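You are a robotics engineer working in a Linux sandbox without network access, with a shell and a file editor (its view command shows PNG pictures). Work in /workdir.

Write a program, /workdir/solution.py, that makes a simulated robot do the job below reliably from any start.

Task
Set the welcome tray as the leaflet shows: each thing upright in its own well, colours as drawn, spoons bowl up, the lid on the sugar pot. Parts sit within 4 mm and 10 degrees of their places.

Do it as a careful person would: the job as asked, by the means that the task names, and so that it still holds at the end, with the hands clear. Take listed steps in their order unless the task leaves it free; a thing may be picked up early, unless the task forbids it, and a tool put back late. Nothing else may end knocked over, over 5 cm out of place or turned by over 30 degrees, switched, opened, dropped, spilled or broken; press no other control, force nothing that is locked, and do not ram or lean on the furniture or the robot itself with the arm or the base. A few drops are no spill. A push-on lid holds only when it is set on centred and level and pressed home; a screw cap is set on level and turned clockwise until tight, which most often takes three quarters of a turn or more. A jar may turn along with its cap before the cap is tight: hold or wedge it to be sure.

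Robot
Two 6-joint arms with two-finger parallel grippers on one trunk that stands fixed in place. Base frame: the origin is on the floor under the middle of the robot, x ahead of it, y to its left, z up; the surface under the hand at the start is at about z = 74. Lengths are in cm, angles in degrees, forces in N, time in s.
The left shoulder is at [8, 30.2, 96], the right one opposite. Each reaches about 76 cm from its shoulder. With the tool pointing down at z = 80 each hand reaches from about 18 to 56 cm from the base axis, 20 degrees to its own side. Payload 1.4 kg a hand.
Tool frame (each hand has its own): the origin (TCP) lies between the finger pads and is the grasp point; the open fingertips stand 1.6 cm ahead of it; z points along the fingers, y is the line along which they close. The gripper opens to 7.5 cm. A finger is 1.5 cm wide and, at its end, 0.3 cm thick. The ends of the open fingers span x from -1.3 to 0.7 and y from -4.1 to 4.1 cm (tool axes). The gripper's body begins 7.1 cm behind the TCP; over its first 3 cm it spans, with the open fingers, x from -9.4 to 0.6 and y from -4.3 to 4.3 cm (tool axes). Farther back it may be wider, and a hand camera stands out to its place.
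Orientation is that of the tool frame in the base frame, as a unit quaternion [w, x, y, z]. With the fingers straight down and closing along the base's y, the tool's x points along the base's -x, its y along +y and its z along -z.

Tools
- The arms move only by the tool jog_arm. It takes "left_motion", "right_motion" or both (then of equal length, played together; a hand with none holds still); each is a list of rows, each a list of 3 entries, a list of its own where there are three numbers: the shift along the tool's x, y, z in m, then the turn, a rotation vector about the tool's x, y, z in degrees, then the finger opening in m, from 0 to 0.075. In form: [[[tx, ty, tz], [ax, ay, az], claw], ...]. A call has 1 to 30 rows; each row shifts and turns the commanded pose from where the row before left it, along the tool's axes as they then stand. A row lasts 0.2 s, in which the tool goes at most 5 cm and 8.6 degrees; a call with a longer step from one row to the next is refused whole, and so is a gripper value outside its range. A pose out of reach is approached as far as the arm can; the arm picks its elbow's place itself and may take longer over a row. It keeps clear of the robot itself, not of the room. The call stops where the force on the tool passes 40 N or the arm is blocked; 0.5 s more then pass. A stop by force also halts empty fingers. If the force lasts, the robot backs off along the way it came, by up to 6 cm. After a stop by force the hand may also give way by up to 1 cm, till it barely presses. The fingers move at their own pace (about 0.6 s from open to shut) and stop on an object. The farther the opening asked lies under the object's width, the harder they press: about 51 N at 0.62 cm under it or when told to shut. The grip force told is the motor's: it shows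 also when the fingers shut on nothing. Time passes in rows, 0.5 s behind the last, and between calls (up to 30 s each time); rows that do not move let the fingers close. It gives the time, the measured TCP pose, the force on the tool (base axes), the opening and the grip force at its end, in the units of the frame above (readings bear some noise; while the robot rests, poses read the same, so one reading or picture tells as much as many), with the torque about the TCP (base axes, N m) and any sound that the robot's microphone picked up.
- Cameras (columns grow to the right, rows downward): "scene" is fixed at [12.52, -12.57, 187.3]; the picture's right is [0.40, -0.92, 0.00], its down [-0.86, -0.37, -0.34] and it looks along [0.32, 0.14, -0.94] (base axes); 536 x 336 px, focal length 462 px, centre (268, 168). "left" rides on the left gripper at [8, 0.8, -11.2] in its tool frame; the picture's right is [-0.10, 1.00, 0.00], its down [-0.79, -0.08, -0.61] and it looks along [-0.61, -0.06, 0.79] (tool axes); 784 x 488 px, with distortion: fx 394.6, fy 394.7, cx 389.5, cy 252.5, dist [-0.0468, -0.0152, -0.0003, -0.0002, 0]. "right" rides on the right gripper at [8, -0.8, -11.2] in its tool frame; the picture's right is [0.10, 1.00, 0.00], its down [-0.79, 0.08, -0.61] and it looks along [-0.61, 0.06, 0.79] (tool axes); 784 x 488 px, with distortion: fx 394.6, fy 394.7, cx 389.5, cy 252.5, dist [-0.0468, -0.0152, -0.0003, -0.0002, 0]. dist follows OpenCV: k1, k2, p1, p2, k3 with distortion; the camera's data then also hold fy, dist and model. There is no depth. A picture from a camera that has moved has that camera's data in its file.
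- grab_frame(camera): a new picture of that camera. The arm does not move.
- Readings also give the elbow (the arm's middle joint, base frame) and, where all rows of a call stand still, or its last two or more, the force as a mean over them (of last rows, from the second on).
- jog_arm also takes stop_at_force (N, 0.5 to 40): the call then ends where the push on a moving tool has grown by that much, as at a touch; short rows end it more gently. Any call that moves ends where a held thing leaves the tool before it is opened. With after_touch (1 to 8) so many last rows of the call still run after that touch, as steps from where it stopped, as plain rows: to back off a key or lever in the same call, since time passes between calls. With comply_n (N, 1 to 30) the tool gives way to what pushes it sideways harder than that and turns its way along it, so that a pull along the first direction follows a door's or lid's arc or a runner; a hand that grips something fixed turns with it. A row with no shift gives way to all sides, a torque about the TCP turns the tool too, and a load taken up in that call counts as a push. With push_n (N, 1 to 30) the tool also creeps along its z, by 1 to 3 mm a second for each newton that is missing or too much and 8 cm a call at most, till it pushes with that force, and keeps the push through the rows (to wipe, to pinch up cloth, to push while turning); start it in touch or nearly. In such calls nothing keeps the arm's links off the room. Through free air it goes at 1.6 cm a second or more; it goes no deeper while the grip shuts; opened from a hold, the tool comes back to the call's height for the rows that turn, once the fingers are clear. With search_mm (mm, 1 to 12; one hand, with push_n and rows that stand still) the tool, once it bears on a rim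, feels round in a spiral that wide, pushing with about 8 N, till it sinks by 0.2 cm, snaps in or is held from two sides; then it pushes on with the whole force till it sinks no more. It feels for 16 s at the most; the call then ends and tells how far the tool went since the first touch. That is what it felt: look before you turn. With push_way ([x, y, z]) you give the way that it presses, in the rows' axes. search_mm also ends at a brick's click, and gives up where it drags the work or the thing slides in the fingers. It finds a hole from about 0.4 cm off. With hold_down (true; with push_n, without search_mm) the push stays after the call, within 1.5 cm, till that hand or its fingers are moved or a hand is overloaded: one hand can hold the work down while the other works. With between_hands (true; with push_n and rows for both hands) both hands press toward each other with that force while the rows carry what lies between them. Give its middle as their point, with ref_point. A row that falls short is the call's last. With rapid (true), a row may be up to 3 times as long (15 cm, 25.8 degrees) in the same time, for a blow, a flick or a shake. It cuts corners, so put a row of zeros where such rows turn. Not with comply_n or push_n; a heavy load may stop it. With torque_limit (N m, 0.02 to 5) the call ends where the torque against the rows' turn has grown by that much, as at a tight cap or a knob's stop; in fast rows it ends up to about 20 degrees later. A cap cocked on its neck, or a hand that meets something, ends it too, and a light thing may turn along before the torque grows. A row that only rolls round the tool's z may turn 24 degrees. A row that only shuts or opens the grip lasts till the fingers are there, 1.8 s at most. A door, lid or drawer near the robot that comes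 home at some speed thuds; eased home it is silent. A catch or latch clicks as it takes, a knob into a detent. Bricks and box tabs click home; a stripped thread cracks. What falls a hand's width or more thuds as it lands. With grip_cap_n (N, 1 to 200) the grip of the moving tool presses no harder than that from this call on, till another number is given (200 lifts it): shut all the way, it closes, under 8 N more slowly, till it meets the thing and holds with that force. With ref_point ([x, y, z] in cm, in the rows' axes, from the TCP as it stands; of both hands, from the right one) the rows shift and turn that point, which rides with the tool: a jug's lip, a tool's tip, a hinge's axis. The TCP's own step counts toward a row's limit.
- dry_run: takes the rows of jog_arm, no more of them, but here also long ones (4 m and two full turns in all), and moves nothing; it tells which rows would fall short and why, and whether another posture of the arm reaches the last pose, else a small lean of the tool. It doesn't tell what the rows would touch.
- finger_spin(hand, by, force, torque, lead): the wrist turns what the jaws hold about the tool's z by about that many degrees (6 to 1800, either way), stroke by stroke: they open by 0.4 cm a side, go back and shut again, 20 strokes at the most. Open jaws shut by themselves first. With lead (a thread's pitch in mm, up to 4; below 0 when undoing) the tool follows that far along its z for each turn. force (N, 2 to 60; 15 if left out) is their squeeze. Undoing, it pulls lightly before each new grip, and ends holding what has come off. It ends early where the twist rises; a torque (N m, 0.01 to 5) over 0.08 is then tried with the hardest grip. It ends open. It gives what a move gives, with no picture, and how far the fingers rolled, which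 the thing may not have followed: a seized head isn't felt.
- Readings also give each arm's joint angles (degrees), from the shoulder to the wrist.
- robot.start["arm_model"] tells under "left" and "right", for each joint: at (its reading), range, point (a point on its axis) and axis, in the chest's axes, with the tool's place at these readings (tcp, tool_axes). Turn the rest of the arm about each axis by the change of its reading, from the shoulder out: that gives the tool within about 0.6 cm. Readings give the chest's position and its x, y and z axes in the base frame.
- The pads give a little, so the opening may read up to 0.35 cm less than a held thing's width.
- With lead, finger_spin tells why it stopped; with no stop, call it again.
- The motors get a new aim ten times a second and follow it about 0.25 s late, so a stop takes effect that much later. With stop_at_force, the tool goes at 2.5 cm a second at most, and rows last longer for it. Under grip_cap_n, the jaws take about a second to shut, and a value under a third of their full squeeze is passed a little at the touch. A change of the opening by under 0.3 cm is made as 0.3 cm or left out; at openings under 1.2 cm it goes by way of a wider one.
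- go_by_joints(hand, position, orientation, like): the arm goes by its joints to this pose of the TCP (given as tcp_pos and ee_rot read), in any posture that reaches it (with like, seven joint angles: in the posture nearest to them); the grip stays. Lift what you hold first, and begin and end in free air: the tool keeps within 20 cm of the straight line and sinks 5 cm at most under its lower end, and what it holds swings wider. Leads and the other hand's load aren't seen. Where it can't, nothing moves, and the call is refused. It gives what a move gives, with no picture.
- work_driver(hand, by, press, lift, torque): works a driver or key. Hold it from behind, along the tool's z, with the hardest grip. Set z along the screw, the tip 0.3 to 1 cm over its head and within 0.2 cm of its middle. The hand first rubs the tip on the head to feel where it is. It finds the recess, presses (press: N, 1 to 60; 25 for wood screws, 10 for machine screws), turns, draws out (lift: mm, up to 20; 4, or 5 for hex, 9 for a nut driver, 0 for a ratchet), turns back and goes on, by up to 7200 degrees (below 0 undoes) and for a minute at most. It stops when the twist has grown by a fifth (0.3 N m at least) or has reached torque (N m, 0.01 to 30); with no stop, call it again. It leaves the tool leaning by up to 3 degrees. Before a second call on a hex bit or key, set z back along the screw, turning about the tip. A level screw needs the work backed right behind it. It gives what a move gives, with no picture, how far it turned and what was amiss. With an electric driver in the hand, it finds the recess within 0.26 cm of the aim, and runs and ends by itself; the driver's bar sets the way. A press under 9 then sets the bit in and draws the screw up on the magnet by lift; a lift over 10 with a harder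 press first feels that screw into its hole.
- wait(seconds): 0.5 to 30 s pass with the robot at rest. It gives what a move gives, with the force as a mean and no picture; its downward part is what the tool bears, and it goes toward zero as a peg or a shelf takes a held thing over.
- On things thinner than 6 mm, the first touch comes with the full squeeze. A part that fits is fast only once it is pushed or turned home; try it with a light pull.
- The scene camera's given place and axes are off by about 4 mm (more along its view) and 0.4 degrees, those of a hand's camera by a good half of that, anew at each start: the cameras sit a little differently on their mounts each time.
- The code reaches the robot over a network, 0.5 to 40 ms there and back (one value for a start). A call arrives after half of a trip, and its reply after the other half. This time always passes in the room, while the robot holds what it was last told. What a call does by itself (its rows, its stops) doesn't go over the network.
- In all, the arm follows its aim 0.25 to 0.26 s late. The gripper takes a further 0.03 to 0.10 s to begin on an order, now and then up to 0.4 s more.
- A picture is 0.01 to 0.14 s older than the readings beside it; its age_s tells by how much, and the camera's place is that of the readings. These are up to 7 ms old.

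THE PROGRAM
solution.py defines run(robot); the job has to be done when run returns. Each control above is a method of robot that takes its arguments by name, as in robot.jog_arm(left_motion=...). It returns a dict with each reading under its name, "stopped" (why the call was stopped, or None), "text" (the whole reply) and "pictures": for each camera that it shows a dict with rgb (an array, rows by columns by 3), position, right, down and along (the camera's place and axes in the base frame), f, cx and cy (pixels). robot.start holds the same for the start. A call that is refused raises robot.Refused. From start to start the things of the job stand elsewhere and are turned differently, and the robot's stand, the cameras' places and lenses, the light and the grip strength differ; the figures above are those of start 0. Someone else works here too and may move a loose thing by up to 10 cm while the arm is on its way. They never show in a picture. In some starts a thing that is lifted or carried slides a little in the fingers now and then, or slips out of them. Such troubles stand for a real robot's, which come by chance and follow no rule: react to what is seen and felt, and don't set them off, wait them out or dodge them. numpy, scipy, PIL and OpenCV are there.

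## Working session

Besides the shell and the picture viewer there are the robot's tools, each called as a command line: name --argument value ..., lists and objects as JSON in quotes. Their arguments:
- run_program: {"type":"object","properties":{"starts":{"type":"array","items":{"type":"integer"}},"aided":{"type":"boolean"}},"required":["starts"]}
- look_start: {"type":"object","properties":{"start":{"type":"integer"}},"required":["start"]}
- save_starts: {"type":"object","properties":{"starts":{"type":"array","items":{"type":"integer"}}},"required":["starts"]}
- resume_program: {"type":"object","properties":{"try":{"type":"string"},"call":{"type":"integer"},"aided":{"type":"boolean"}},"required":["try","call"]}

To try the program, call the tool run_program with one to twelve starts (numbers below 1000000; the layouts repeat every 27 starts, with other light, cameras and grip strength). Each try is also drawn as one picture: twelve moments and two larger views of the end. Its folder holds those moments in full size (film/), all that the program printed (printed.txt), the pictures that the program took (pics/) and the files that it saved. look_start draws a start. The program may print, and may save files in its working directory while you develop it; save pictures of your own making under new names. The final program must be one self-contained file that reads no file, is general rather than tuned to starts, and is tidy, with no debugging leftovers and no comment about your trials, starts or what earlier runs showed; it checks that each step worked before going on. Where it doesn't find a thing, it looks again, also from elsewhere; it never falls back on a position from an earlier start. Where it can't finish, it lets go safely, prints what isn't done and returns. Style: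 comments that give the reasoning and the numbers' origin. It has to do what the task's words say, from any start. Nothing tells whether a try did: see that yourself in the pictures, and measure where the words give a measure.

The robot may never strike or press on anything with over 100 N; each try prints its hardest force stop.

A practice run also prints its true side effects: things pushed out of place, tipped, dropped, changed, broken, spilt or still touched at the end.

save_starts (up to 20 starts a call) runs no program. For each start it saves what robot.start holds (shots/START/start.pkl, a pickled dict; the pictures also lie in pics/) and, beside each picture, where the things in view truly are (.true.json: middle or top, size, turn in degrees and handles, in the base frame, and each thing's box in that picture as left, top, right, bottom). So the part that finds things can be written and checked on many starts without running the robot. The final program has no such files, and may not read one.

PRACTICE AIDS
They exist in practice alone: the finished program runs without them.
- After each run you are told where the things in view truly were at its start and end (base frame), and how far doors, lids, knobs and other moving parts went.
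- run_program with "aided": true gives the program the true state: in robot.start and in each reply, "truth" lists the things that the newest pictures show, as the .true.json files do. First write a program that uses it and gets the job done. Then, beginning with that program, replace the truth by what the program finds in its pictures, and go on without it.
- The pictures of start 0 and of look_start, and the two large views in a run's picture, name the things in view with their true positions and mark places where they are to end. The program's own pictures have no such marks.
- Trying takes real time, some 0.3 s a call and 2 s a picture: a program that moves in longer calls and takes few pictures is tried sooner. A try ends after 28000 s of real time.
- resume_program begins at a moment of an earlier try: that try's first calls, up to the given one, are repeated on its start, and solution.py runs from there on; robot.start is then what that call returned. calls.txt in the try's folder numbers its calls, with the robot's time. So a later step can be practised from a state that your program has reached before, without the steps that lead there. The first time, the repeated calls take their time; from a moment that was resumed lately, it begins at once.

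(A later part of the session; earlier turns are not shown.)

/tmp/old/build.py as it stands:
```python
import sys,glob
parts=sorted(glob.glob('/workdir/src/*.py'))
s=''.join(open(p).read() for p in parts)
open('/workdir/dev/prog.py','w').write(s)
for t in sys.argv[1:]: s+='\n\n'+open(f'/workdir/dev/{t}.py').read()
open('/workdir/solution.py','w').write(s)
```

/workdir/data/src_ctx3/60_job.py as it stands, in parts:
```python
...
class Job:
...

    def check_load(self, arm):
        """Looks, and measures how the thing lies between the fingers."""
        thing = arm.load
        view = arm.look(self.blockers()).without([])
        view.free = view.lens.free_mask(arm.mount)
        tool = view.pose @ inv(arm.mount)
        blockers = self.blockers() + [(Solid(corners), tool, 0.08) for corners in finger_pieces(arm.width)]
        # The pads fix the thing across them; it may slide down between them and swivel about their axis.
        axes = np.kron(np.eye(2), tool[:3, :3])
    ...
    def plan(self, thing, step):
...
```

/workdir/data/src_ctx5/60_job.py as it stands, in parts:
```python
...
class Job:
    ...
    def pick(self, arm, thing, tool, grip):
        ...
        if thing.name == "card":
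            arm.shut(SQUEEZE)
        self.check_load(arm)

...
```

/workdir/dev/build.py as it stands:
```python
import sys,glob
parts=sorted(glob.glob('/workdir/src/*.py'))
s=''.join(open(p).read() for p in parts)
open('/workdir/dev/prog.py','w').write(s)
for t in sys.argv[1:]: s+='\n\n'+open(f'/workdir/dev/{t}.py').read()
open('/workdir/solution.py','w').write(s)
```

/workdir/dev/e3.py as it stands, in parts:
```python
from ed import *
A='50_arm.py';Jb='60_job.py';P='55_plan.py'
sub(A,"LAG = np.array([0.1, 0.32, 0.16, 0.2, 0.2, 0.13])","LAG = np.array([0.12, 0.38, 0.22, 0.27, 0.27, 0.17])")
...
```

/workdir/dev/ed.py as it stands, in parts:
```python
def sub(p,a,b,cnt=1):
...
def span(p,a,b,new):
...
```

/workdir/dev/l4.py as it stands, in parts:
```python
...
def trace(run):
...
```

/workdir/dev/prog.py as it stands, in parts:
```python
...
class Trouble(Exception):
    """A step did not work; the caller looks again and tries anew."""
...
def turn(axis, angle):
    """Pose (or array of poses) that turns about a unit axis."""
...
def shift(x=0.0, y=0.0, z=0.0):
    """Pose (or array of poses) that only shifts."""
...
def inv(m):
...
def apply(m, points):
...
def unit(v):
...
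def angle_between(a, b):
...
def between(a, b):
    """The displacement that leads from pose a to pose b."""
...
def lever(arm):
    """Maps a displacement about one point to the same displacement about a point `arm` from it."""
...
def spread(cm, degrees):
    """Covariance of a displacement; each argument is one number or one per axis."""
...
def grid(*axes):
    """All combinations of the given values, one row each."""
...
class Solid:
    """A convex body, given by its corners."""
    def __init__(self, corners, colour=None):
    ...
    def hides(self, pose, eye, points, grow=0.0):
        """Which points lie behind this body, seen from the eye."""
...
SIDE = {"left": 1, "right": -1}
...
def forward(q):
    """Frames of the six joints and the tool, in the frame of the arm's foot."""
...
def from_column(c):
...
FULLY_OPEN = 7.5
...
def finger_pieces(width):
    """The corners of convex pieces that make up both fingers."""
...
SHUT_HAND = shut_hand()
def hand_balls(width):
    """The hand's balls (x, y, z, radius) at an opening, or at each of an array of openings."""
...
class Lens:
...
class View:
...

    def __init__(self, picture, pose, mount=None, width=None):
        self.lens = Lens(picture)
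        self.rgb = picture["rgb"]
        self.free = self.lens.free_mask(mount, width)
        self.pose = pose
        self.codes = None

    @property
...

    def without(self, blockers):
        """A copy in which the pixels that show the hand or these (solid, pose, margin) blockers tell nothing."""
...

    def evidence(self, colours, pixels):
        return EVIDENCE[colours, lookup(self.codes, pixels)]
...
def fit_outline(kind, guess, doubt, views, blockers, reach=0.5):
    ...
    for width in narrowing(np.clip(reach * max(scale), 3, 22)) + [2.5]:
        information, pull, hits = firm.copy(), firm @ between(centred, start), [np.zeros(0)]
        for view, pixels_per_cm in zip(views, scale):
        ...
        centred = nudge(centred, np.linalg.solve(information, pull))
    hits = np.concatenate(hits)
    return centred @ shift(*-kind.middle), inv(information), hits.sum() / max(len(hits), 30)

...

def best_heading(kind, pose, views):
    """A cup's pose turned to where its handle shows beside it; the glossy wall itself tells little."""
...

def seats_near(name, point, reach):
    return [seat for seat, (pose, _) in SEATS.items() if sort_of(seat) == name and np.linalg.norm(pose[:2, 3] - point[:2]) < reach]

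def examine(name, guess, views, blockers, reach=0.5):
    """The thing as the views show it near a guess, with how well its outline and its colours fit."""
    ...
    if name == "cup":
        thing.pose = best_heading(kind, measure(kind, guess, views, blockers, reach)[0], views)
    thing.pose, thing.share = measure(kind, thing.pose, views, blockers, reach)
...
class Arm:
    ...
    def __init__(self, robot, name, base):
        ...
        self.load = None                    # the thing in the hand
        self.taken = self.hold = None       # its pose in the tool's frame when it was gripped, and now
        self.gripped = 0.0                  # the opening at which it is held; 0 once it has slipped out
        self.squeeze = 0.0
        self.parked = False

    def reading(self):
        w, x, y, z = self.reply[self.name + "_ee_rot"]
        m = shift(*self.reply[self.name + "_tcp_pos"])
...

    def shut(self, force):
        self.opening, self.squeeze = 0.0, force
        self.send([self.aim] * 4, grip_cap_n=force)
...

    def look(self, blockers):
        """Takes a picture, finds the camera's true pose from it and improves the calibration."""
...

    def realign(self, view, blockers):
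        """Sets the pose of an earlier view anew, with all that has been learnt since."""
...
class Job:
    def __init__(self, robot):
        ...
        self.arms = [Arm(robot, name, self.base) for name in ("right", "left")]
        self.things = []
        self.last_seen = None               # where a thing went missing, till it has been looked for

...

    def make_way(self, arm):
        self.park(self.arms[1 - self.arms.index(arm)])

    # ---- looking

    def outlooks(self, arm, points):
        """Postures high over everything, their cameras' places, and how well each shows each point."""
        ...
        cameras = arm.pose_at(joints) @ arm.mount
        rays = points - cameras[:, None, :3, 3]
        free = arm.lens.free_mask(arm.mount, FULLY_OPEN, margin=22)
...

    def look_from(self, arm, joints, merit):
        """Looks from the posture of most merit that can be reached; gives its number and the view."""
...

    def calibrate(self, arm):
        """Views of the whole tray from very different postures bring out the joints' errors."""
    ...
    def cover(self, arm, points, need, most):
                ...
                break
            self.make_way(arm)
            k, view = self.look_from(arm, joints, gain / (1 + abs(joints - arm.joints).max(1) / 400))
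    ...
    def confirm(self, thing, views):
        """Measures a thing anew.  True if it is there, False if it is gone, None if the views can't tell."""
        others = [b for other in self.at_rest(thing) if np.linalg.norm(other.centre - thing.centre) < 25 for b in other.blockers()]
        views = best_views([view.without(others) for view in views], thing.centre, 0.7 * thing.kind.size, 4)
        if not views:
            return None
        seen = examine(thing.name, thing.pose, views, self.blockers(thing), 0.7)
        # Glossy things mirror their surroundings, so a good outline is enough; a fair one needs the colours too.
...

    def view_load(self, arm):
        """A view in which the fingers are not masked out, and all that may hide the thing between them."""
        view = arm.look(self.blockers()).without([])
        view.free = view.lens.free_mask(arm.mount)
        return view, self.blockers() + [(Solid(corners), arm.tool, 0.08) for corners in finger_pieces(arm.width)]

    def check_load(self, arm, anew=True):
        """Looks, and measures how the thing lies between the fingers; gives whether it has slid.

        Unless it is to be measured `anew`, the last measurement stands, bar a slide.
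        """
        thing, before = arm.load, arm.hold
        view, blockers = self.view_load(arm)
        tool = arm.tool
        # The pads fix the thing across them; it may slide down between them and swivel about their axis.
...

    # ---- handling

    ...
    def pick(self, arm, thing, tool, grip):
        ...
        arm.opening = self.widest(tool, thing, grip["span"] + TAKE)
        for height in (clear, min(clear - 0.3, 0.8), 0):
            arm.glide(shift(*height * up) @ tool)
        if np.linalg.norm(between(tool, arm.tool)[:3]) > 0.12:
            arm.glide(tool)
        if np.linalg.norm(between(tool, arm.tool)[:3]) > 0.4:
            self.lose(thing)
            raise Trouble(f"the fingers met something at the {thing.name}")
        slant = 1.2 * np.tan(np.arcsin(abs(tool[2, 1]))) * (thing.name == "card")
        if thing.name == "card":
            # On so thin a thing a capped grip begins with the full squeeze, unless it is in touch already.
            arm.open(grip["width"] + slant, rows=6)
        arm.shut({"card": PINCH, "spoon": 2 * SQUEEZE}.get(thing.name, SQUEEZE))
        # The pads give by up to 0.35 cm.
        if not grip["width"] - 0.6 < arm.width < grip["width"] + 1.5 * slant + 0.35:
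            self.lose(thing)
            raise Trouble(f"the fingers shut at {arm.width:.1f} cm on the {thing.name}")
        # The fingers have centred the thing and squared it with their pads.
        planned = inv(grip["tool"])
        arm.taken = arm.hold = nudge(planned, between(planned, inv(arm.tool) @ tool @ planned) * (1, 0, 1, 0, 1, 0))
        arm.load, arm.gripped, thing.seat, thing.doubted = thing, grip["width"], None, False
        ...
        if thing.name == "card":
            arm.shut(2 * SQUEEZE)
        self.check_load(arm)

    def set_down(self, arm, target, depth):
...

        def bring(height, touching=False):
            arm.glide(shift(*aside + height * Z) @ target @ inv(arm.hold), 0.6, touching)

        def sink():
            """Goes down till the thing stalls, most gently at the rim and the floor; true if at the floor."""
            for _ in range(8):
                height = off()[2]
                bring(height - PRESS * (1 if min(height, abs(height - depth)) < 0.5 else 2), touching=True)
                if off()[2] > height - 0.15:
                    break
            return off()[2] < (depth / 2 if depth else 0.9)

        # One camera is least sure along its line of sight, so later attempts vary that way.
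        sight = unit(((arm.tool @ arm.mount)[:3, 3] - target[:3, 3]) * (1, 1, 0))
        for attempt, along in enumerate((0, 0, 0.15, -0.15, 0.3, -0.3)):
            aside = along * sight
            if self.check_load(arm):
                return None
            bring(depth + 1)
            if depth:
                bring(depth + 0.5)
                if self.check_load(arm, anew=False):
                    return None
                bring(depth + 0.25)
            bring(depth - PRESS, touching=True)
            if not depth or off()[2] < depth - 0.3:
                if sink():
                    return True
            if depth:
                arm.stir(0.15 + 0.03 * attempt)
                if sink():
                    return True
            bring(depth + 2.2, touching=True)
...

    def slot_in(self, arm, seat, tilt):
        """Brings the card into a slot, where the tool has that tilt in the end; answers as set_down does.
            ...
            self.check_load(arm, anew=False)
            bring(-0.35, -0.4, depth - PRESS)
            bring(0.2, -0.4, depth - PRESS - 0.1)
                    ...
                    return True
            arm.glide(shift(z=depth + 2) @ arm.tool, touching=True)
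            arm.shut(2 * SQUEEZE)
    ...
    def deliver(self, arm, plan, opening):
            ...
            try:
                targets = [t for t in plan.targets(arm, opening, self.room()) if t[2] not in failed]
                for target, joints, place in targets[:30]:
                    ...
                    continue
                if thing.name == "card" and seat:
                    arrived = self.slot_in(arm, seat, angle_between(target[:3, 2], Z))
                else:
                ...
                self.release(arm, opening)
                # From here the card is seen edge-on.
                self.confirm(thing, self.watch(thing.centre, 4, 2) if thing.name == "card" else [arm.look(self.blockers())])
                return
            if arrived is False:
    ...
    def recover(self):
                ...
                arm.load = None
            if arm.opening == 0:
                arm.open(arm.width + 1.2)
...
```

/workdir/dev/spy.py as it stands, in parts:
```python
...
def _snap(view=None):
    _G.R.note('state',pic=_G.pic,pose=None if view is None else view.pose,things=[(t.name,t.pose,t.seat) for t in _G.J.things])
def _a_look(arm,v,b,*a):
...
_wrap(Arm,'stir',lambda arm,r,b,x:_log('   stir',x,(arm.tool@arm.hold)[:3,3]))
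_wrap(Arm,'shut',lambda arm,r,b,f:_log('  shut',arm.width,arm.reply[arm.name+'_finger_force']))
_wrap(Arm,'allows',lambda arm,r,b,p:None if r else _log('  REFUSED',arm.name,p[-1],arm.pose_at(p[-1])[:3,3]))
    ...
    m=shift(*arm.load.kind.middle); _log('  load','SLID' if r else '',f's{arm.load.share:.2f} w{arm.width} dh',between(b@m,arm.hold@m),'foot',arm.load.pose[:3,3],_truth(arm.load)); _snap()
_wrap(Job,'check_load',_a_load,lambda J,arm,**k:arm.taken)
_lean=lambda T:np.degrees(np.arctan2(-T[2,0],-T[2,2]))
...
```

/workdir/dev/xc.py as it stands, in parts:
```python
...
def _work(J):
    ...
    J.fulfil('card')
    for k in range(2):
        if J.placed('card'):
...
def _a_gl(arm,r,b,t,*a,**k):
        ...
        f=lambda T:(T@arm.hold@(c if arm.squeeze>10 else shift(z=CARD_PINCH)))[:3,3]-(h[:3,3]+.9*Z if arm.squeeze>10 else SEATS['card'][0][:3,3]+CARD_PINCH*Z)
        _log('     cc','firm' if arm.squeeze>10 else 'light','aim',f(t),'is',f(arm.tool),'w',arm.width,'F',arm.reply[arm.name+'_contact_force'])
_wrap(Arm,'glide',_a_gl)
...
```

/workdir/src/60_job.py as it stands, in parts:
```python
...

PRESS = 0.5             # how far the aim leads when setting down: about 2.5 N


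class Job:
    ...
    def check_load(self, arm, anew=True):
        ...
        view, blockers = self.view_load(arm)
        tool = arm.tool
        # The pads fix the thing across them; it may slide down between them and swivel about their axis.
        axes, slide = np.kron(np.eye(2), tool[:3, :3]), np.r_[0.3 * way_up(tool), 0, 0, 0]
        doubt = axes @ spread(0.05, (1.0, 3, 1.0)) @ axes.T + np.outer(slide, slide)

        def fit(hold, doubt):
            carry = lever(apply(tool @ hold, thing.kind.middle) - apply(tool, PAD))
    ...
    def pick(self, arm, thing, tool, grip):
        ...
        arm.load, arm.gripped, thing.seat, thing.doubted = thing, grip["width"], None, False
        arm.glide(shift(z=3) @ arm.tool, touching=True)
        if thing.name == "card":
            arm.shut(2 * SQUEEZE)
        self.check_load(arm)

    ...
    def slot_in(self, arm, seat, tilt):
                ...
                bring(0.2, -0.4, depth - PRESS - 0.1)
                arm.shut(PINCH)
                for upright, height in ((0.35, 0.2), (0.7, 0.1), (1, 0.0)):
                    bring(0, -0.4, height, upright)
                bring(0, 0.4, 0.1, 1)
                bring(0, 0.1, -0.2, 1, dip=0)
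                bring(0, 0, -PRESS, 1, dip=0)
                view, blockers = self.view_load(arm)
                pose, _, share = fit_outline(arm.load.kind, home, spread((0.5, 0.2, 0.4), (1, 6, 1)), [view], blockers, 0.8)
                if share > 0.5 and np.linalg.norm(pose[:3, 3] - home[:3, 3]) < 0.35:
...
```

```bash
cd /workdir; mkdir -p data/src_ctx6 && cp src/*.py data/src_ctx6/; cd dev; cat > /tmp/e1.py <<'E'
from ed import *
# ---- camera
sub('30_camera.py','''    def __init__(self, picture, pose, mount=None, width=None):
        self.lens = Lens(picture)
        self.rgb = picture["rgb"]
        self.free = self.lens.free_mask(mount, width)
        self.pose = pose
        self.codes = None
''','''    def __init__(self, picture, pose):
        self.lens = Lens(picture)
        self.rgb = picture["rgb"]
        self.free = self.lens.free_mask()       # the pixels that are not taken up by the robot
        self.with_fingers = self.free           # the same and those that show its fingers
        self.pose = pose
        self.codes = None
''')
span('30_camera.py','    def without(self, blockers):','    def evidence(','''    def beside(self, bodies):
        """Which pixels show none of these convex bodies, given as (corners, margin)."""
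        mask = np.ones(self.lens.shape, np.uint8)
        for corners, grow in bodies:
            corners = (corners - self.eye) @ self.pose[:3, :3]
            if corners[:, 2].min() > 1:
                hull = cv2.convexHull(self.lens.project(corners).astype(np.int32))
                cv2.fillConvexPoly(mask, hull, 0)
                cv2.polylines(mask, [hull], True, 0, 1 + int(max(grow, 0) * 2 * self.lens.focal[0] / corners[:, 2].mean()))
        return mask > 0

    def without(self, blockers):
        """A copy in which the pixels that show the robot or these (solid, pose, margin) blockers tell no colour."""
        masked = copy.copy(self)
        clear = self.beside((apply(pose, solid.corners), grow) for solid, pose, grow in blockers)
        masked.codes = np.where(self.free & clear, self.codes, np.int32(BLANK))
        return masked

''')
# ---- things
sub('40_things.py','''hits = firm.copy(), firm @ between(centred, start), [np.zeros(0)]''','''hits = firm.copy(), firm @ between(centred, start), []''')
sub('40_things.py','''    hits = np.concatenate(hits)
    return centred @ shift(*-kind.middle), inv(information), hits.sum() / max(len(hits), 30)''','''    # A near view has many more points than a far one, but should not outvote it.
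    votes = [min(len(h), 50) for h in hits]
    share = sum(vote * h.mean() for vote, h in zip(votes, hits) if vote) / max(sum(votes), 30)
    return centred @ shift(*-kind.middle), inv(information), share''')
span('40_things.py','def best_heading(','def seats_near','''def best_heading(kind, pose, views, known):
    """A cup's pose turned to where its handle shows beside it; the glossy wall itself tells little.

    Before or behind the cup the handle gives no evidence, so a `known` heading has a start of 1 square cm.
    """
    angles = np.arange(-180, 180, 4)
    poses = pose @ turn(Z, angles)
    scores = support(HANDLE, poses, [view.without([(kind.solids[0], pose, 0.15)]) for view in views], 400)[0]
    return poses[(sum(np.roll(scores, k) for k in (-1, 0, 0, 1)) / 4 + known * np.exp(-(angles / 20) ** 2)).argmax()]


''')
sub('40_things.py','def examine(name, guess, views, blockers, reach=0.5):','def examine(name, guess, views, blockers, reach=0.5, known=False):')
sub('40_things.py','reach)[0], views)','reach)[0], views, known)')
# ---- arm
sub('50_arm.py','''        self.taken = self.hold = None       # its pose in the tool's frame when it was gripped, and now
''','''        self.hold = None                    # its pose in the tool's frame
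''')
sub('50_arm.py','''        self.parked = False

    def reading''','''        self.parked = False
        self.other = None                   # the other arm

    def reading''')
span('50_arm.py','    def look(self, blockers):','    def realign(','''    def bulk(self, q):
        """Balls (x, y, z, radius) in the tray's frame that cover the arm in a posture, bar its fingers."""
        joints = [(self.calibration.foot @ frame)[:3, 3] for frame in forward(q)[1:5]]
        links = np.vstack([np.linspace(a, b, 7) for a, b in zip(joints, joints[1:])])
        hand = SHUT_HAND[SHUT_HAND[:, 3] > 0]
        return np.r_[np.c_[links, np.full(len(links), 5.0)], np.c_[apply(self.pose_at(q), hand[:, :3]), hand[:, 3] + 0.6]]

    def fingers(self):
        """The fingers as blockers."""
        tool = self.tool
        return [(Solid(corners), tool, 0.08) for corners in finger_pieces(self.width)]

    def look(self, blockers):
        """Takes a picture, finds the camera's true pose from it and improves the calibration."""
        picture = self.robot.grab_frame(camera=self.name)["pictures"][self.name]
        self.note(self.to_joints(camera_pose(picture) @ inv(self.given_mount)))
        cal, other = self.calibration, self.other
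        guess, slope = cal.predict(self.read, self.play, self.given_mount)
        view = View(picture, guess)
        view.read, view.play = self.read, self.play
        view.with_fingers = self.lens.free_mask(self.mount) & view.beside(
            (ball[:3] + ball[3] * SIGHTS[::5], 0) for ball in other.bulk(other.joints))
        view.free = view.with_fingers & self.lens.free_mask(self.mount, self.width) & view.beside(
            (apply(other.tool, corners), 0.2) for corners in finger_pieces(other.width))
        blockers = blockers + [(solid, arm.tool @ arm.hold, 0.4) for arm in (self, other) if arm.load for solid in arm.load.kind.solids]
        unsure = np.sqrt(np.trace((slope @ cal.doubt @ slope.T)[3:, 3:]))
        # Should the picture not fit, the arm may have been bent by a touch, or the mat been pushed.
        for tries, wider, pushed, least in ((60 if unsure > 2 else 8 if unsure > 0.6 else 1, 1, 0, 20), (12, 6, 0, 45), (40, 2, 1.2, 90)):
            doubt = cal.doubt.copy()
            doubt[cal.FOOT, cal.FOOT] += spread((pushed, pushed, 0), (0, 0, pushed))
            information, count, share = align(view, guess, wider * slope @ doubt @ slope.T, blockers, tries)
            # While the arm is uncalibrated, only a wide view of the wells rules out a false fit.
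            if share > 0.5 and count > (120 if unsure > 2 else least):
                cal.doubt = doubt
                cal.learn(slope, between(guess, view.pose), information)
                break
        view.pose = cal.predict(self.read, self.play, self.given_mount)[0]
        self.mat_rgb = view.classify(self.mat_rgb)
        return view

''')
# ---- job
sub('60_job.py','''        self.things = []
        self.last_seen''','''        self.arms[0].other, self.arms[1].other = self.arms[::-1]
        self.things = []
        self.last_seen''')
sub('60_job.py','''
    def make_way(self, arm):
        self.park(self.arms[1 - self.arms.index(arm)])
''','')
s=open('/workdir/src/60_job.py').read().replace('self.make_way(arm)','self.park(arm.other)');open('/workdir/src/60_job.py','w').write(s)
span('60_job.py','    def outlooks(','        rays = points - cameras','''    def perches(self, arm):
        """Random postures high over everything, and the camera's poses in them."""
        column = self.rng.uniform([-85, 14, 14, 55, -40, -112], [35, 51, 36, 120, 40, 112], (6000, 6))
        joints = from_column(column * (SIDE[arm.name], 1, 1, 1, 1, 1))
        joints = joints[arm.slack(joints) > 3]
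        joints = joints[self.room(blind=True).clearance(arm.pose_at(joints), hand_balls(FULLY_OPEN)[::3]) > 1.9][:1200]
        return joints, arm.pose_at(joints) @ arm.mount

    def outlooks(self, arm, points):
        """Postures to look from, their cameras' places, and how well each shows each point."""
        joints, cameras = self.perches(arm)
''')
span('60_job.py','    def look_from(','    def calibrate(','''    def perch(self, arm, joints, merit):
        """Goes to the posture of most merit that can be reached; gives its number, or None."""
        arm.opening = FULLY_OPEN
        return next((k for k in np.argsort(-merit)[:40] if merit[k] > 0 and self.go(arm, joints[k], self.room(blind=True))), None)

    def look_from(self, arm, joints, merit):
        k = self.perch(arm, joints, merit)
        if k is None:
            raise Trouble(f"the {arm.name} arm finds no way to look")
        return k, arm.look(self.blockers())

''')
sub('60_job.py','''self.blockers(thing), 0.7)''','''self.blockers(thing), 0.7, known=True)''')
sub('60_job.py','''        others = [b for other in self.at_rest(thing) if np.linalg.norm(other.centre - thing.centre) < 25 for b in other.blockers()]
''','''        under = self.placed("pot") if thing.seat == "lid" else None
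        others = [b for other in self.at_rest(thing, under) if np.linalg.norm(other.centre - thing.centre) < 25 for b in other.blockers()]
''')
span('60_job.py','    def view_load(','    # ---- handling','''    def call_witness(self, arm):
        """Brings the other arm's camera to where it sees the held thing from a second side, if it can.

        The hand's own camera rides with the thing, so it tells little about its distance and its swivel.
        """
        other = arm.other
        points = apply(arm.tool @ arm.hold, arm.load.kind.points[:30])
        centre = points.mean(0)
        joints, cameras = self.perches(other)
        rays = centre - cameras[:, :3, 3]
        pixels = other.lens.project(np.einsum("ni,nij->nj", rays, cameras[:, :3, :3]))
        parallax = np.linalg.norm(np.cross(unit(rays), unit(centre - (arm.tool @ arm.mount)[:3, 3])), axis=1)
        merit = lookup(other.lens.free_mask(other.mount, FULLY_OPEN, margin=50), pixels) * (parallax / np.linalg.norm(rays, axis=1)) ** 2
        # The working arm needs room to rise, too.
        busy = np.vstack([arm.bulk(q) for q in (arm.joints, arm.raised(arm.joints, 8))])
        blockers = arm.fingers() + [b for b in self.blockers() if b[2] > 0.2 or np.linalg.norm(b[1][:2, 3] - centre[:2]) < 14]
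        for k in np.nonzero(merit)[0]:
            eye, own = cameras[k, :3, 3], other.bulk(joints[k])
            gap = (np.linalg.norm(own[:, None, :3] - busy[:, :3], axis=-1) - own[:, 3:] - busy[:, 3]).min()
            hidden = (np.linalg.norm(np.cross(busy[:, None, :3] - eye, unit(points - eye)), axis=-1) < busy[:, 3:]).any(0)
            for solid, pose, grow in blockers if gap > 3 else ():
                hidden |= solid.hides(pose, eye, points, grow)
            merit[k] *= (gap > 3) * max(0.8 - hidden.mean(), 0) ** 2
        self.perch(other, joints, merit)

    def look_on(self):
        """Views by the arms that are at work."""
        return [arm.look(self.blockers()) for arm in self.arms if not arm.parked]

    def check_load(self, arm):
        """Looks, and measures how the thing lies between the fingers; gives whether it has slid."""
        thing, before = arm.load, arm.hold
        views = [view.without([]) for view in self.look_on()]
        for view in views:
            view.free = view.with_fingers
        tool, blockers = arm.tool, self.blockers() + arm.fingers() + arm.other.fingers()
        axes = np.kron(np.eye(2), tool[:3, :3])

        def fit(hold, slide, swivel):
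            """The pads fix the thing across them; it may slide between them and swivel about their axis."""
            carry = lever(apply(tool @ hold, thing.kind.middle) - apply(tool, PAD)) @ axes
            doubt = carry @ spread((slide, 0.05, slide), (1, swivel, 1)) @ carry.T
            pose, _, share = fit_outline(thing.kind, tool @ hold, doubt, views, blockers, 0.5)
            return share, inv(tool) @ pose

        thing.share, hold = fit(before, 0.2, 3) if len(views) > 1 else fit(before, 0.04, 0.5)
        if thing.share < 0.8:
            x, z, swivel = grid(np.arange(-1.5, 1.6, 0.5), np.arange(-1.5, 1.6, 0.5), np.arange(-42, 43, 7)).T
            holds = shift(PAD[0] + x, 0, PAD[2] + z) @ turn(Y, swivel) @ shift(*-PAD) @ before
            likeliest = holds[np.argsort(-support(thing.kind, tool @ holds, views, 200)[0])[:4]]
            share, slid = max((fit(start, 0.4, 6) for start in [before, *likeliest]), key=lambda result: result[0])
            if share > max(thing.share + 0.3 / len(views), 0.5):
                thing.share, hold = share, slid
        if thing.share > 0.3:
            arm.hold = hold
        thing.pose = tool @ arm.hold
        change = between(shift(*-PAD) @ before, shift(*-PAD) @ arm.hold)
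        return np.linalg.norm(change[:3]) > 0.7 or np.linalg.norm(change[3:]) > 6

''')
span('60_job.py','''        for height in (clear, min(clear - 0.3, 0.8), 0):''','''        # The pads give by''','''        for height in (clear, min(clear - 0.3, 0.8), 0):
            arm.glide(shift(*height * up) @ tool)
        for allowed in (0.12, 0.25, 0.4):
            if np.linalg.norm(between(tool, arm.tool)[:3]) > allowed:
                arm.glide(tool)
        if np.linalg.norm(between(tool, arm.tool)[:3]) > 0.6:
            self.lose(thing)
            raise Trouble(f"the fingers met something at the {thing.name}")
        slant = 1.2 * np.tan(np.arcsin(abs(tool[2, 1]))) * (thing.name == "card")
        if thing.name == "card":
            # On so thin a thing a capped grip begins with the full squeeze, unless it is in touch already.
            arm.open(grip["width"] + slant + 0.25, rows=6)
            arm.shut(PINCH, 0.1)
        else:
            arm.shut(SQUEEZE * (2 if thing.name == "spoon" else 1))
''')
sub('60_job.py','arm.taken = arm.hold = nudge','arm.hold = nudge')
sub('60_job.py','''            arm.shut(2 * SQUEEZE)
        self.check_load(arm)
''','''            arm.shut(SQUEEZE)
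''')
span('60_job.py','''        def bring(height, touching=False):
            arm.glide(shift(*aside''','    def slot_in(','''        def bring(height, touching=False):
            arm.glide(shift(z=height) @ target @ inv(arm.hold), 0.6, touching)

        def sink():
            """Goes down till the thing stalls, most gently at the rim and the floor; true if at the floor."""
            for _ in range(8):
                height = off()[2]
                bring(height - PRESS * (1 if min(height, abs(height - depth)) < 0.5 else 2), touching=True)
                if off()[2] > height - 0.15:
                    break
            return off()[2] < (depth / 2 if depth else 0.9)

        for attempt in range(5):
            if self.check_load(arm):
                return None
            for height in (1, 0.5, 0.25) if depth else (1,):
                bring(depth + height)
            bring(depth - PRESS, touching=True)
            down = sink()
            if depth and not down:
                arm.stir(0.35 + 0.05 * attempt)
                down = sink()
            if down and not depth:
                return True
            if down:
                self.check_load(arm)
                if np.linalg.norm(off()) < 0.45 and angle_between((arm.tool @ arm.hold)[:3, 2], Z) < 8:
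                    return True
            arm.glide(shift(z=depth + 1.8 - off()[2]) @ arm.tool, touching=True)
        return False

''')
sub('60_job.py','''            self.check_load(arm, anew=False)
            bring(-0.35, -0.4, depth - PRESS)''','''            bring(-0.35, -0.4, depth - PRESS)''')
span('60_job.py','''                view, blockers = self.view_load(arm)
''','''            arm.glide(shift(z=depth + 2)''','''                views, blockers = self.view_load(arm)
                pose, _, share = fit_outline(arm.load.kind, home, spread((0.5, 0.2, 0.4), (1, 6, 1)), views, blockers, 0.8)
                if share > 0.4 and np.linalg.norm(pose[:3, 3] - home[:3, 3]) < 0.35:
                    arm.hold = inv(arm.tool) @ pose
                    return True
''')
sub('60_job.py','''            arm.shut(2 * SQUEEZE)
        return False''','''            arm.shut(SQUEEZE)
        return False''')
sub('60_job.py','''    def check_load(self, arm):
        """Looks, and measures how the thing lies between the fingers; gives whether it has slid."""
        thing, before = arm.load, arm.hold
        views = [view.without([]) for view in self.look_on()]
        for view in views:
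            view.free = view.with_fingers
        tool, blockers = arm.tool, self.blockers() + arm.fingers() + arm.other.fingers()
''','''    def view_load(self, arm):
        """Views in which the fingers are not masked out, and all that may hide the thing between them."""
        views = [view.without([]) for view in self.look_on()]
        for view in views:
            view.free = view.with_fingers
        return views, self.blockers() + arm.fingers() + arm.other.fingers()

    def check_load(self, arm):
        """Looks, and measures how the thing lies between the fingers; gives whether it has slid."""
        views, blockers = self.view_load(arm)
        thing, tool, before = arm.load, arm.tool, arm.hold
''')
sub('60_job.py','''                targets = [t for t in plan.targets''','''                self.park(arm.other)
                targets = [t for t in plan.targets''')
sub('60_job.py','''                if thing.name == "card" and seat:
''','''                self.call_witness(arm)
                if thing.name == "card" and seat:
''')
sub('60_job.py','''                # From here the card is seen edge-on.
                self.confirm(thing, self.watch(thing.centre, 4, 2) if thing.name == "card" else [arm.look(self.blockers())])
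''','''                self.confirm(thing, self.look_on())
''')
sub('50_arm.py','''    def shut(self, force):
        self.opening, self.squeeze = 0.0, force''','''    def shut(self, force, opening=0.0):
        self.opening, self.squeeze = opening, force''')
sub('60_job.py','if arm.opening == 0:','if arm.opening < 0.2:')
E
python /tmp/e1.py; grep -n "View(" ../src/*.py; grep -n "taken\|anew" ../src/*.py spy.py xc.py
cat > /tmp/e2.py <<'E'
s=open('spy.py').read()
s=s.replace("lambda J,arm,**k:arm.taken)","lambda J,arm,**k:arm.hold)")
s=s.replace("lambda arm,r,b,f:_log('  shut'","lambda arm,r,b,*f:_log('  shut',f")
s=s.replace("""_G.R.note('state',pic=_G.pic,pose=None if view is None else view.pose,things=[(t.name,t.pose,t.seat) for t in _G.J.things])""",
"""_G.R.note('state',pic=_G.pic,pose=None if view is None else view.pose,things=[(t.name,t.pose,t.seat) for t in _G.J.things],extra=None if view is None else dict(free=np.packbits(view.free),wf=np.packbits(view.with_fingers),arms={a.name:dict(tool=a.tool,width=a.width,hold=a.hold,load=_G.J.things.index(a.load) if a.load in _G.J.things else None,parked=a.parked,mat=a.mat_rgb) for a in _G.J.arms},base=_G.J.base,o=_G.o))""")
s+="""
def _a_wit(J,r,b,arm):
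    c=apply(arm.tool@arm.hold,arm.load.kind.middle);e=[c-(a.tool@a.mount)[:3,3] for a in (arm,arm.other)]
    _log('  witness','NONE' if arm.other.parked else f'dist {np.linalg.norm(e[1]):.0f} angle {angle_between(*e):.0f} slant {angle_between(e[1],-Z):.0f}',f'cpu {_tm.process_time()-b:.1f}')
_wrap(Job,'call_witness',_a_wit,lambda *a:_tm.process_time())
"""
open('spy.py','w').write(s)
E
python /tmp/e2.py; python build.py rec spy; python -c "import prog"; python -m pyflakes prog.py 2>&1 | head
```

```text
../src/30_camera.py:218:    view = View(picture, camera_pose(picture))
../src/50_arm.py:295:        view = View(picture, None, self.mount, self.width)
../src/10_geometry.py:26:    """A step did not work; the caller looks again and tries anew."""
../src/20_world.py:78:    # A change of hue alone is not mistaken for the edge of a shadow.
../src/50_arm.py:70:        # derivatives are still taken some degrees away from the truth.
../src/50_arm.py:105:        self.taken = self.hold = None       # its pose in the tool's frame when it was gripped, and now
../src/50_arm.py:314:        """Sets the pose of an earlier view anew, with all that has been learnt since."""
../src/60_job.py:186:        """Measures a thing anew.  True if it is there, False if it is gone, None if the views can't tell."""
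../src/60_job.py:216:    def check_load(self, arm, anew=True):
../src/60_job.py:219:        Unless it is to be measured `anew`, the last measurement stands, bar a slide.
../src/60_job.py:233:        thing.share, hold = fit(arm.taken, doubt) if anew else fit(arm.hold, doubt / 50)
../src/60_job.py:236:            holds = shift(PAD[0] + x, 0, PAD[2] + z) @ turn(Y, swivel) @ shift(*-PAD) @ arm.taken
../src/60_job.py:241:                thing.share, hold, arm.taken = share, slid, slid
../src/60_job.py:345:        arm.taken = arm.hold = nudge(planned, between(planned, inv(arm.tool) @ tool @ planned) * (1, 0, 1, 0, 1, 0))
../src/60_job.py:381:                if self.check_load(arm, anew=False):
../src/60_job.py:420:            self.check_load(arm, anew=False)
../src/60_job.py:539:                    # What seems out of reach may be mismeasured or mistaken.
spy.py:57:_wrap(Job,'check_load',_a_load,lambda J,arm,**k:arm.taken)
python3.13: No module named pyflakesTraceback (most recent call last):
  File "/tmp/e1.py", line 1, in <module>
    from ed import *
ModuleNotFoundError: No module named 'ed'
```

```bash
cd /workdir/dev; PYTHONPATH=. python /tmp/e1.py; grep -n "taken\|anew=" ../src/*.py; python build.py rec spy; python -c "import prog"; sed -i 's/v=View(pic(f),f\[.pose.\])/v=View(pic(f),f["pose"])/' ov.py
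```

```text
../src/20_world.py:78:    # A change of hue alone is not mistaken for the edge of a shadow.
../src/30_camera.py:68:        self.free = self.lens.free_mask()       # the pixels that are not taken up by the robot
../src/50_arm.py:70:        # derivatives are still taken some degrees away from the truth.
../src/60_job.py:568:                    # What seems out of reach may be mismeasured or mistaken.
```

```bash
cd /workdir/dev; cat > xg.py <<'E'
# gripper behaviour on the card
def _pick(J,arm,thing,tool,grip):
    up, clear = way_up(tool), headroom(tool, thing, 0.6)
    arm.opening=2.0
    for height in (clear, min(clear - 0.3, 0.8), 0,0): arm.glide(shift(*height * up) @ tool)
    def g(c,cap,rows=4):
        arm.opening=c;t0=arm.reply['t']
        r=arm.robot.jog_arm(**arm.rows([arm.aim]*rows),grip_cap_n=cap);arm.reply=r;n=arm.name
        _log('G',c,cap,'dt',round(r['t']-t0,2),'w',r[n+'_width'],'f',r[n+'_finger_force'],r[n+'_tcp_pos'],r[n+'_moment'],r['stopped'],r['text'][:200] if 'wider' in r['text'] or 'left out' in r['text'] else '')
    def up_(d):
        arm.note(arm.to_joints(arm.reading()));arm.glide(shift(z=d)@arm.tool,touching=True);r=arm.reply;n=arm.name
        _log('U',d,'w',r[n+'_width'],'f',r[n+'_finger_force'],r[n+'_tcp_pos'],r['stopped'])
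    _log('tilt',np.degrees(np.arcsin(tool[2,1])))
    for c,cap in ((1.0,4),(0.1,4),(0.1,4),(0.1,200),(0.1,4),(1.0,4),(0.02,4),(0.02,4),(0.02,200),(0.02,4),(1.0,4),(0.1,4)): g(c,cap)
    up_(1.0);J.look_on();g(0,20);J.look_on();g(0,20);g(0,4);g(0.1,4);J.look_on();up_(-1.0)
    g(1.5,4);raise _Abort()
Job.pick=_pick
def _work(J):
    J.locate_tray(); J.survey(); J.fulfil('card')
Job.work=_work
E
python build.py rec spy xg
```

```text
(no output)
```

run_program --starts '[2,6]'

```text
start 2: the program ran to its end; ended at 207 s after 121 calls; force stops 0; side effects: none; picture: runs/023_start2/film.png
truly, at the start (base frame, cm): blue tea carton middle [51.5, 15.9, 78.4], turned -90.0 degrees; green tea carton middle [50.7, 32.1, 78.4], turned 54.0 degrees; yellow tea carton middle [48.6, 23.1, 78.4], turned 133.0 degrees; shortbread packet middle [40.7, 34.9, 79.0], turned -103.0 degrees; shortbread packet middle [35.6, 23.8, 79.0], turned -163.0 degrees; small milk bottle middle [43.5, 17.0, 79.8], turned -90.0 degrees; mini red jam jar middle [27.5, 10.6, 77.4], turned -175.0 degrees; mini orange jam jar middle [24.5, 0.6, 77.4], turned -79.0 degrees; mini purple jam jar middle [30.2, 16.7, 77.4], turned 85.0 degrees; gold coffee capsule middle [26.3, 34.0, 76.7], turned 32.0 degrees; teal coffee capsule middle [37.4, 18.1, 76.7], turned 138.0 degrees; gold coffee capsule middle [24.4, 23.7, 76.7], turned -148.0 degrees; teal coffee capsule middle [26.1, -11.0, 76.7], turned -30.0 degrees; blue rimmed cup middle [26.3, -22.5, 78.1], turned -68.0 degrees; coffee spoon middle [52.4, -30.2, 80.9], turned -90.0 degrees; blue rimmed cup middle [29.4, -38.8, 78.1], turned -151.0 degrees
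truly, at the end (base frame, cm): blue tea carton middle [51.5, 15.9, 78.4], turned -90.0 degrees; green tea carton middle [50.7, 32.1, 78.4], turned 54.0 degrees; yellow tea carton middle [48.6, 23.1, 78.4], turned 133.0 degrees; shortbread packet middle [40.7, 34.9, 79.0], turned -103.0 degrees; shortbread packet middle [35.6, 23.8, 79.0], turned -163.0 degrees; small milk bottle middle [43.5, 17.0, 79.8], turned -90.0 degrees; mini red jam jar middle [27.5, 10.6, 77.4], turned -175.0 degrees; mini purple jam jar middle [30.2, 16.7, 77.4], turned 85.0 degrees; gold coffee capsule middle [26.3, 34.0, 76.7], turned 32.0 degrees; teal coffee capsule middle [37.4, 18.1, 76.7], turned 138.0 degrees; gold coffee capsule middle [24.4, 23.7, 76.7], turned -148.0 degrees; coffee spoon middle [52.4, -30.2, 80.9], turned -90.0 degrees; blue rimmed cup middle [29.4, -38.8, 78.1], turned -151.0 degrees; coffee spoon middle [52.4, -35.0, 80.9], turned -90.0 degrees; green sugar pot middle [44.3, -30.4, 77.2], turned 87.0 degrees; sugar pot lid middle [46.9, -41.1, 76.5], turned -61.0 degrees
aborted

start 6: the program ran to its end; ended at 207 s after 121 calls; force stops 0; side effects: none; picture: runs/023_start6/film.png
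truly, at the start (base frame, cm): blue tea carton middle [61.5, 18.8, 78.4], turned 20.0 degrees; green tea carton middle [59.2, 40.1, 78.4], turned -135.0 degrees; yellow tea carton middle [61.5, 28.7, 78.4], turned -90.0 degrees; shortbread packet middle [36.1, 25.5, 79.0], turned 28.0 degrees; shortbread packet middle [52.2, 40.3, 79.0], turned -21.0 degrees; small milk bottle middle [55.1, 21.1, 79.8], turned -89.0 degrees; mini red jam jar middle [55.3, 29.2, 77.4], turned 54.0 degrees; mini orange jam jar middle [32.8, 33.1, 77.4], turned -103.0 degrees; mini purple jam jar middle [45.0, 23.1, 77.4], turned 101.0 degrees; gold coffee capsule middle [28.9, 40.3, 75.5], turned 78.0 degrees; teal coffee capsule middle [45.6, 29.4, 76.7], turned 93.0 degrees; gold coffee capsule middle [35.6, 2.2, 76.7], turned 19.0 degrees; teal coffee capsule middle [29.8, 16.1, 75.5], turned -96.0 degrees; blue rimmed cup middle [32.9, -22.6, 78.1], turned -74.0 degrees; coffee spoon middle [62.4, -25.2, 80.9], turned -90.0 degrees; blue rimmed cup middle [34.0, -32.4, 78.1], turned 2.0 degrees
truly, at the end (base frame, cm): blue tea carton middle [61.5, 18.8, 78.4], turned 20.0 degrees; green tea carton middle [59.2, 40.1, 78.4], turned -135.0 degrees; yellow tea carton middle [61.5, 28.7, 78.4], turned -90.0 degrees; shortbread packet middle [36.1, 25.5, 79.0], turned 28.0 degrees; shortbread packet middle [52.2, 40.3, 79.0], turned -21.0 degrees; small milk bottle middle [55.1, 21.1, 79.8], turned -89.0 degrees; mini red jam jar middle [55.3, 29.2, 77.4], turned 54.0 degrees; mini orange jam jar middle [32.8, 33.1, 77.4], turned -103.0 degrees; mini purple jam jar middle [45.0, 23.1, 77.4], turned 101.0 degrees; gold coffee capsule middle [28.9, 40.3, 75.5], turned 78.0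 degrees; teal coffee capsule middle [45.6, 29.4, 76.7], turned 93.0 degrees; gold coffee capsule middle [35.6, 2.2, 76.7], turned 19.0 degrees; teal coffee capsule middle [29.8, 16.1, 75.5], turned -96.0 degrees; blue rimmed cup middle [32.9, -22.6, 78.1], turned -74.0 degrees; coffee spoon middle [62.4, -25.2, 80.9], turned -90.0 degrees; blue rimmed cup middle [34.0, -32.4, 78.1], turned 2.0 degrees
aborted
```

```bash
cd /workdir/runs; for s in 2 6; do grep -E " G | U |tilt|PICK|Error|pic 2[89]|pic 3" $(ls -d *_start$s | tail -1)/log.txt | grep -v "found\|confirm" | cut -c1-200; done
```

```text
  12   pic 3 right 574/0.90 d0.69,0.68
  89 PICK card right [  9.03 -36.67  80.81] lean 0 w0.2 site [ 0.   0.  10.3] [-23.  54. -37.  68.   2.  68.]
  95   pic 28 right 24/0.69 d0.01,0.02
  99 tilt 6.000000000000001
 100 G 1.0 4 dt 1.8 w 1.04 f 0.0 [52.17, -43.65, 86.66] [-0.05, -0.01, -0.01] None 
 101 G 0.1 4 dt 1.7 w 0.17 f 6.5 [51.77, -43.66, 86.64] [-0.06, 0.05, -0.01] None 
 102 G 0.1 4 dt 1.3 w 0.17 f 6.9 [51.78, -43.65, 86.66] [0.0, 0.03, -0.01] None 
 103 G 0.1 200 dt 1.4 w 0.1 f 60.4 [51.75, -43.59, 86.72] [0.0, -0.01, 0.02] None 
 104 G 0.1 4 dt 1.3 w 0.1 f 60.0 [51.75, -43.59, 86.72] [-0.02, 0.07, 0.01] None 
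 105 G 1.0 4 dt 1.5 w 1.0 f 0.1 [52.03, -43.66, 86.67] [0.0, 0.0, 0.01] None 
 106 G 0.02 4 dt 2.0 w 0.17 f 6.8 [51.83, -43.57, 86.73] [-0.05, 0.03, -0.05] None 
 107 G 0.02 4 dt 1.4 w 0.17 f 6.6 [51.84, -43.58, 86.74] [-0.01, 0.05, -0.01] None 
 108 G 0.02 200 dt 1.3 w 0.1 f 60.5 [51.73, -43.6, 86.74] [-0.04, 0.03, -0.11] None 
 109 G 0.02 4 dt 1.3 w 0.1 f 60.3 [51.73, -43.6, 86.74] [0.0, 0.07, -0.04] None 
 110 G 1.0 4 dt 1.6 w 1.0 f 0.1 [52.06, -43.67, 86.64] [-0.04, 0.0, -0.03] None 
 111 G 0.1 4 dt 2.0 w 0.17 f 6.9 [51.81, -43.61, 86.62] [-0.02, 0.0, -0.01] None 
 112 U 1.0 w 0.17 f 6.9 [51.8, -43.66, 87.93] None
 113   pic 29 right 24/0.69 d0.03,0.03
 114 G 0 20 dt 1.7 w 0.15 f 16.1 [51.77, -43.65, 87.93] [-0.01, 0.0, -0.03] None 
 115   pic 30 right 25/0.69 d0.00,0.01
 116 G 0 20 dt 1.4 w 0.15 f 16.5 [51.77, -43.65, 87.93] [-0.05, -0.01, -0.01] None 
 117 G 0 4 dt 1.4 w 0.17 f 7.8 [51.73, -43.66, 87.74] [-0.01, 0.03, 0.0] None 
 118 G 0.1 4 dt 1.3 w 0.17 f 7.3 [51.72, -43.66, 87.74] [-0.02, 0.04, 0.0] None 
 119   pic 31 right 24/0.69 d0.02,0.04
 120 U -1.0 w 0.17 f 8.0 [51.75, -43.73, 86.63] None
 121 G 1.5 4 dt 1.6 w 1.47 f 0.1 [51.63, -43.67, 86.25] [0.0, 0.0, 0.01] None 
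  11   pic 3 right 483/0.91 d0.28,0.17
  89 PICK card right [  9.02 -36.68  80.83] lean 24 w0.2 site [ 0.   0.  10.3] [ -14.   58.  -42.   60.   28. -105.]
  95   pic 28 right 89/0.72 d0.04,0.04
  99 tilt -21.0
 100 G 1.0 4 dt 1.7 w 1.04 f 0.1 [61.72, -39.77, 86.5] [-0.01, 0.02, -0.06] None 
 101 G 0.1 4 dt 1.5 w 0.52 f 2.9 [61.77, -39.74, 86.51] [0.0, 0.04, 0.0] None 
 102 G 0.1 4 dt 1.3 w 0.52 f 3.2 [61.76, -39.74, 86.51] [-0.01, 0.01, 0.02] None 
 103 G 0.1 200 dt 1.3 w 0.32 f 56.7 [61.42, -39.71, 86.52] [-0.08, 0.48, 0.19] None 
 104 G 0.1 4 dt 1.3 w 0.4 f 6.3 [61.41, -39.7, 86.53] [-0.05, 0.15, -0.07] None 
 105 G 1.0 4 dt 1.6 w 1.0 f 0.0 [61.56, -39.75, 86.57] [-0.01, 0.05, -0.01] None 
 106 G 0.02 4 dt 1.5 w 0.48 f 3.8 [61.73, -39.81, 86.56] [0.0, 0.06, 0.03] None 
 107 G 0.02 4 dt 1.3 w 0.48 f 4.2 [61.73, -39.81, 86.56] [-0.03, 0.06, -0.01] None 
 108 G 0.02 200 dt 1.3 w 0.32 f 56.2 [61.41, -39.72, 86.56] [-0.08, 0.43, 0.19] None 
 109 G 0.02 4 dt 1.4 w 0.4 f 7.1 [61.38, -39.77, 86.54] [-0.05, 0.09, -0.02] None 
 110 G 1.0 4 dt 1.3 w 1.0 f 0.1 [61.75, -39.82, 86.44] [0.0, 0.02, -0.01] None 
 111 G 0.1 4 dt 1.5 w 0.52 f 6.1 [61.73, -39.83, 86.44] [-0.01, 0.03, 0.0] None 
 112 U 1.0 w 0.48 f 2.8 [61.41, -39.71, 87.3] None
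 113   pic 29 right 37/0.64 d0.03,0.03
 114 G 0 20 dt 1.5 w 0.28 f 22.6 [60.76, -39.7, 87.12] [0.07, 0.33, 0.05] None 
 115   pic 30 right 42/0.69 d0.01,0.00
 116 G 0 20 dt 1.4 w 0.28 f 22.7 [60.76, -39.7, 87.13] [0.05, 0.23, 0.08] None 
 117 G 0 4 dt 1.4 w 0.32 f 7.7 [60.88, -39.71, 87.12] [0.01, 0.1, -0.01] None 
 118 G 0.1 4 dt 1.3 w 0.32 f 8.0 [60.88, -39.69, 87.1] [0.01, 0.07, 0.02] None 
 119   pic 31 right 37/0.62 d0.01,0.01
 120 U -1.0 w 0.32 f 7.9 [60.9, -39.7, 86.99] None
 121 G 1.5 4 dt 2.0 w 1.52 f 0.0 [60.87, -39.73, 87.03] [0.03, 0.03, -0.02] None 
```

```bash
cd /workdir/dev; cat > /tmp/e1.py <<'E'
from ed import *
sub('50_arm.py','''    def shut(self, force, opening=0.0):
        self.opening, self.squeeze = opening, force''','''    def shut(self, force):
        self.opening, self.squeeze = 0.0, force''')
sub('60_job.py','if arm.opening < 0.2:','if arm.opening == 0:')
span('60_job.py','''        if thing.name == "card":
            # On so thin''','''        # The pads give by''','''        if thing.name == "card":
            arm.open(THIN, rows=6)
        arm.shut({"card": PINCH, "spoon": 2 * SQUEEZE}.get(thing.name, SQUEEZE))
''')
sub('60_job.py','''        arm.glide(shift(z=3) @ arm.tool, touching=True)
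        if thing.name == "card":
            arm.shut(SQUEEZE)
''','''        tool = arm.tool
        for height in (0.6, 1.2, 1.7, 2.2, 3) if thing.name == "card" else (3,):
            arm.glide(shift(z=height) @ tool, touching=True)
        if thing.name == "card":
            arm.shut(SQUEEZE)
''')
sub('60_job.py','''
PRESS = 0.5 ''','''
THIN = 1.1              # from this opening a capped grip meets the card gently; from a smaller one it snaps shut
PRESS = 0.5 ''')
sub('60_job.py','''                arm.shut(PINCH)
                for upright''','''                arm.shut(PINCH)
                # Fingers that have snapped shut on the card ease off only by way of opening.
                if arm.reply[arm.name + "_finger_force"] > 3 * PINCH:
                    arm.open(THIN)
                    bring(0, -0.4, 0.3, 0.5)
                    arm.shut(PINCH)
                    arm.gripped = 0.2
                for upright''')
E
PYTHONPATH=. python /tmp/e1.py; sed -i "s/'w',arm.width,'F',arm.reply\[arm.name+'_contact_force'\]/'w',arm.width,'f',arm.reply[arm.name+'_finger_force']/; s/for k in range(2):/for k in range(1):/" xc.py; python build.py rec spy xc
```

```text
(no output)
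```

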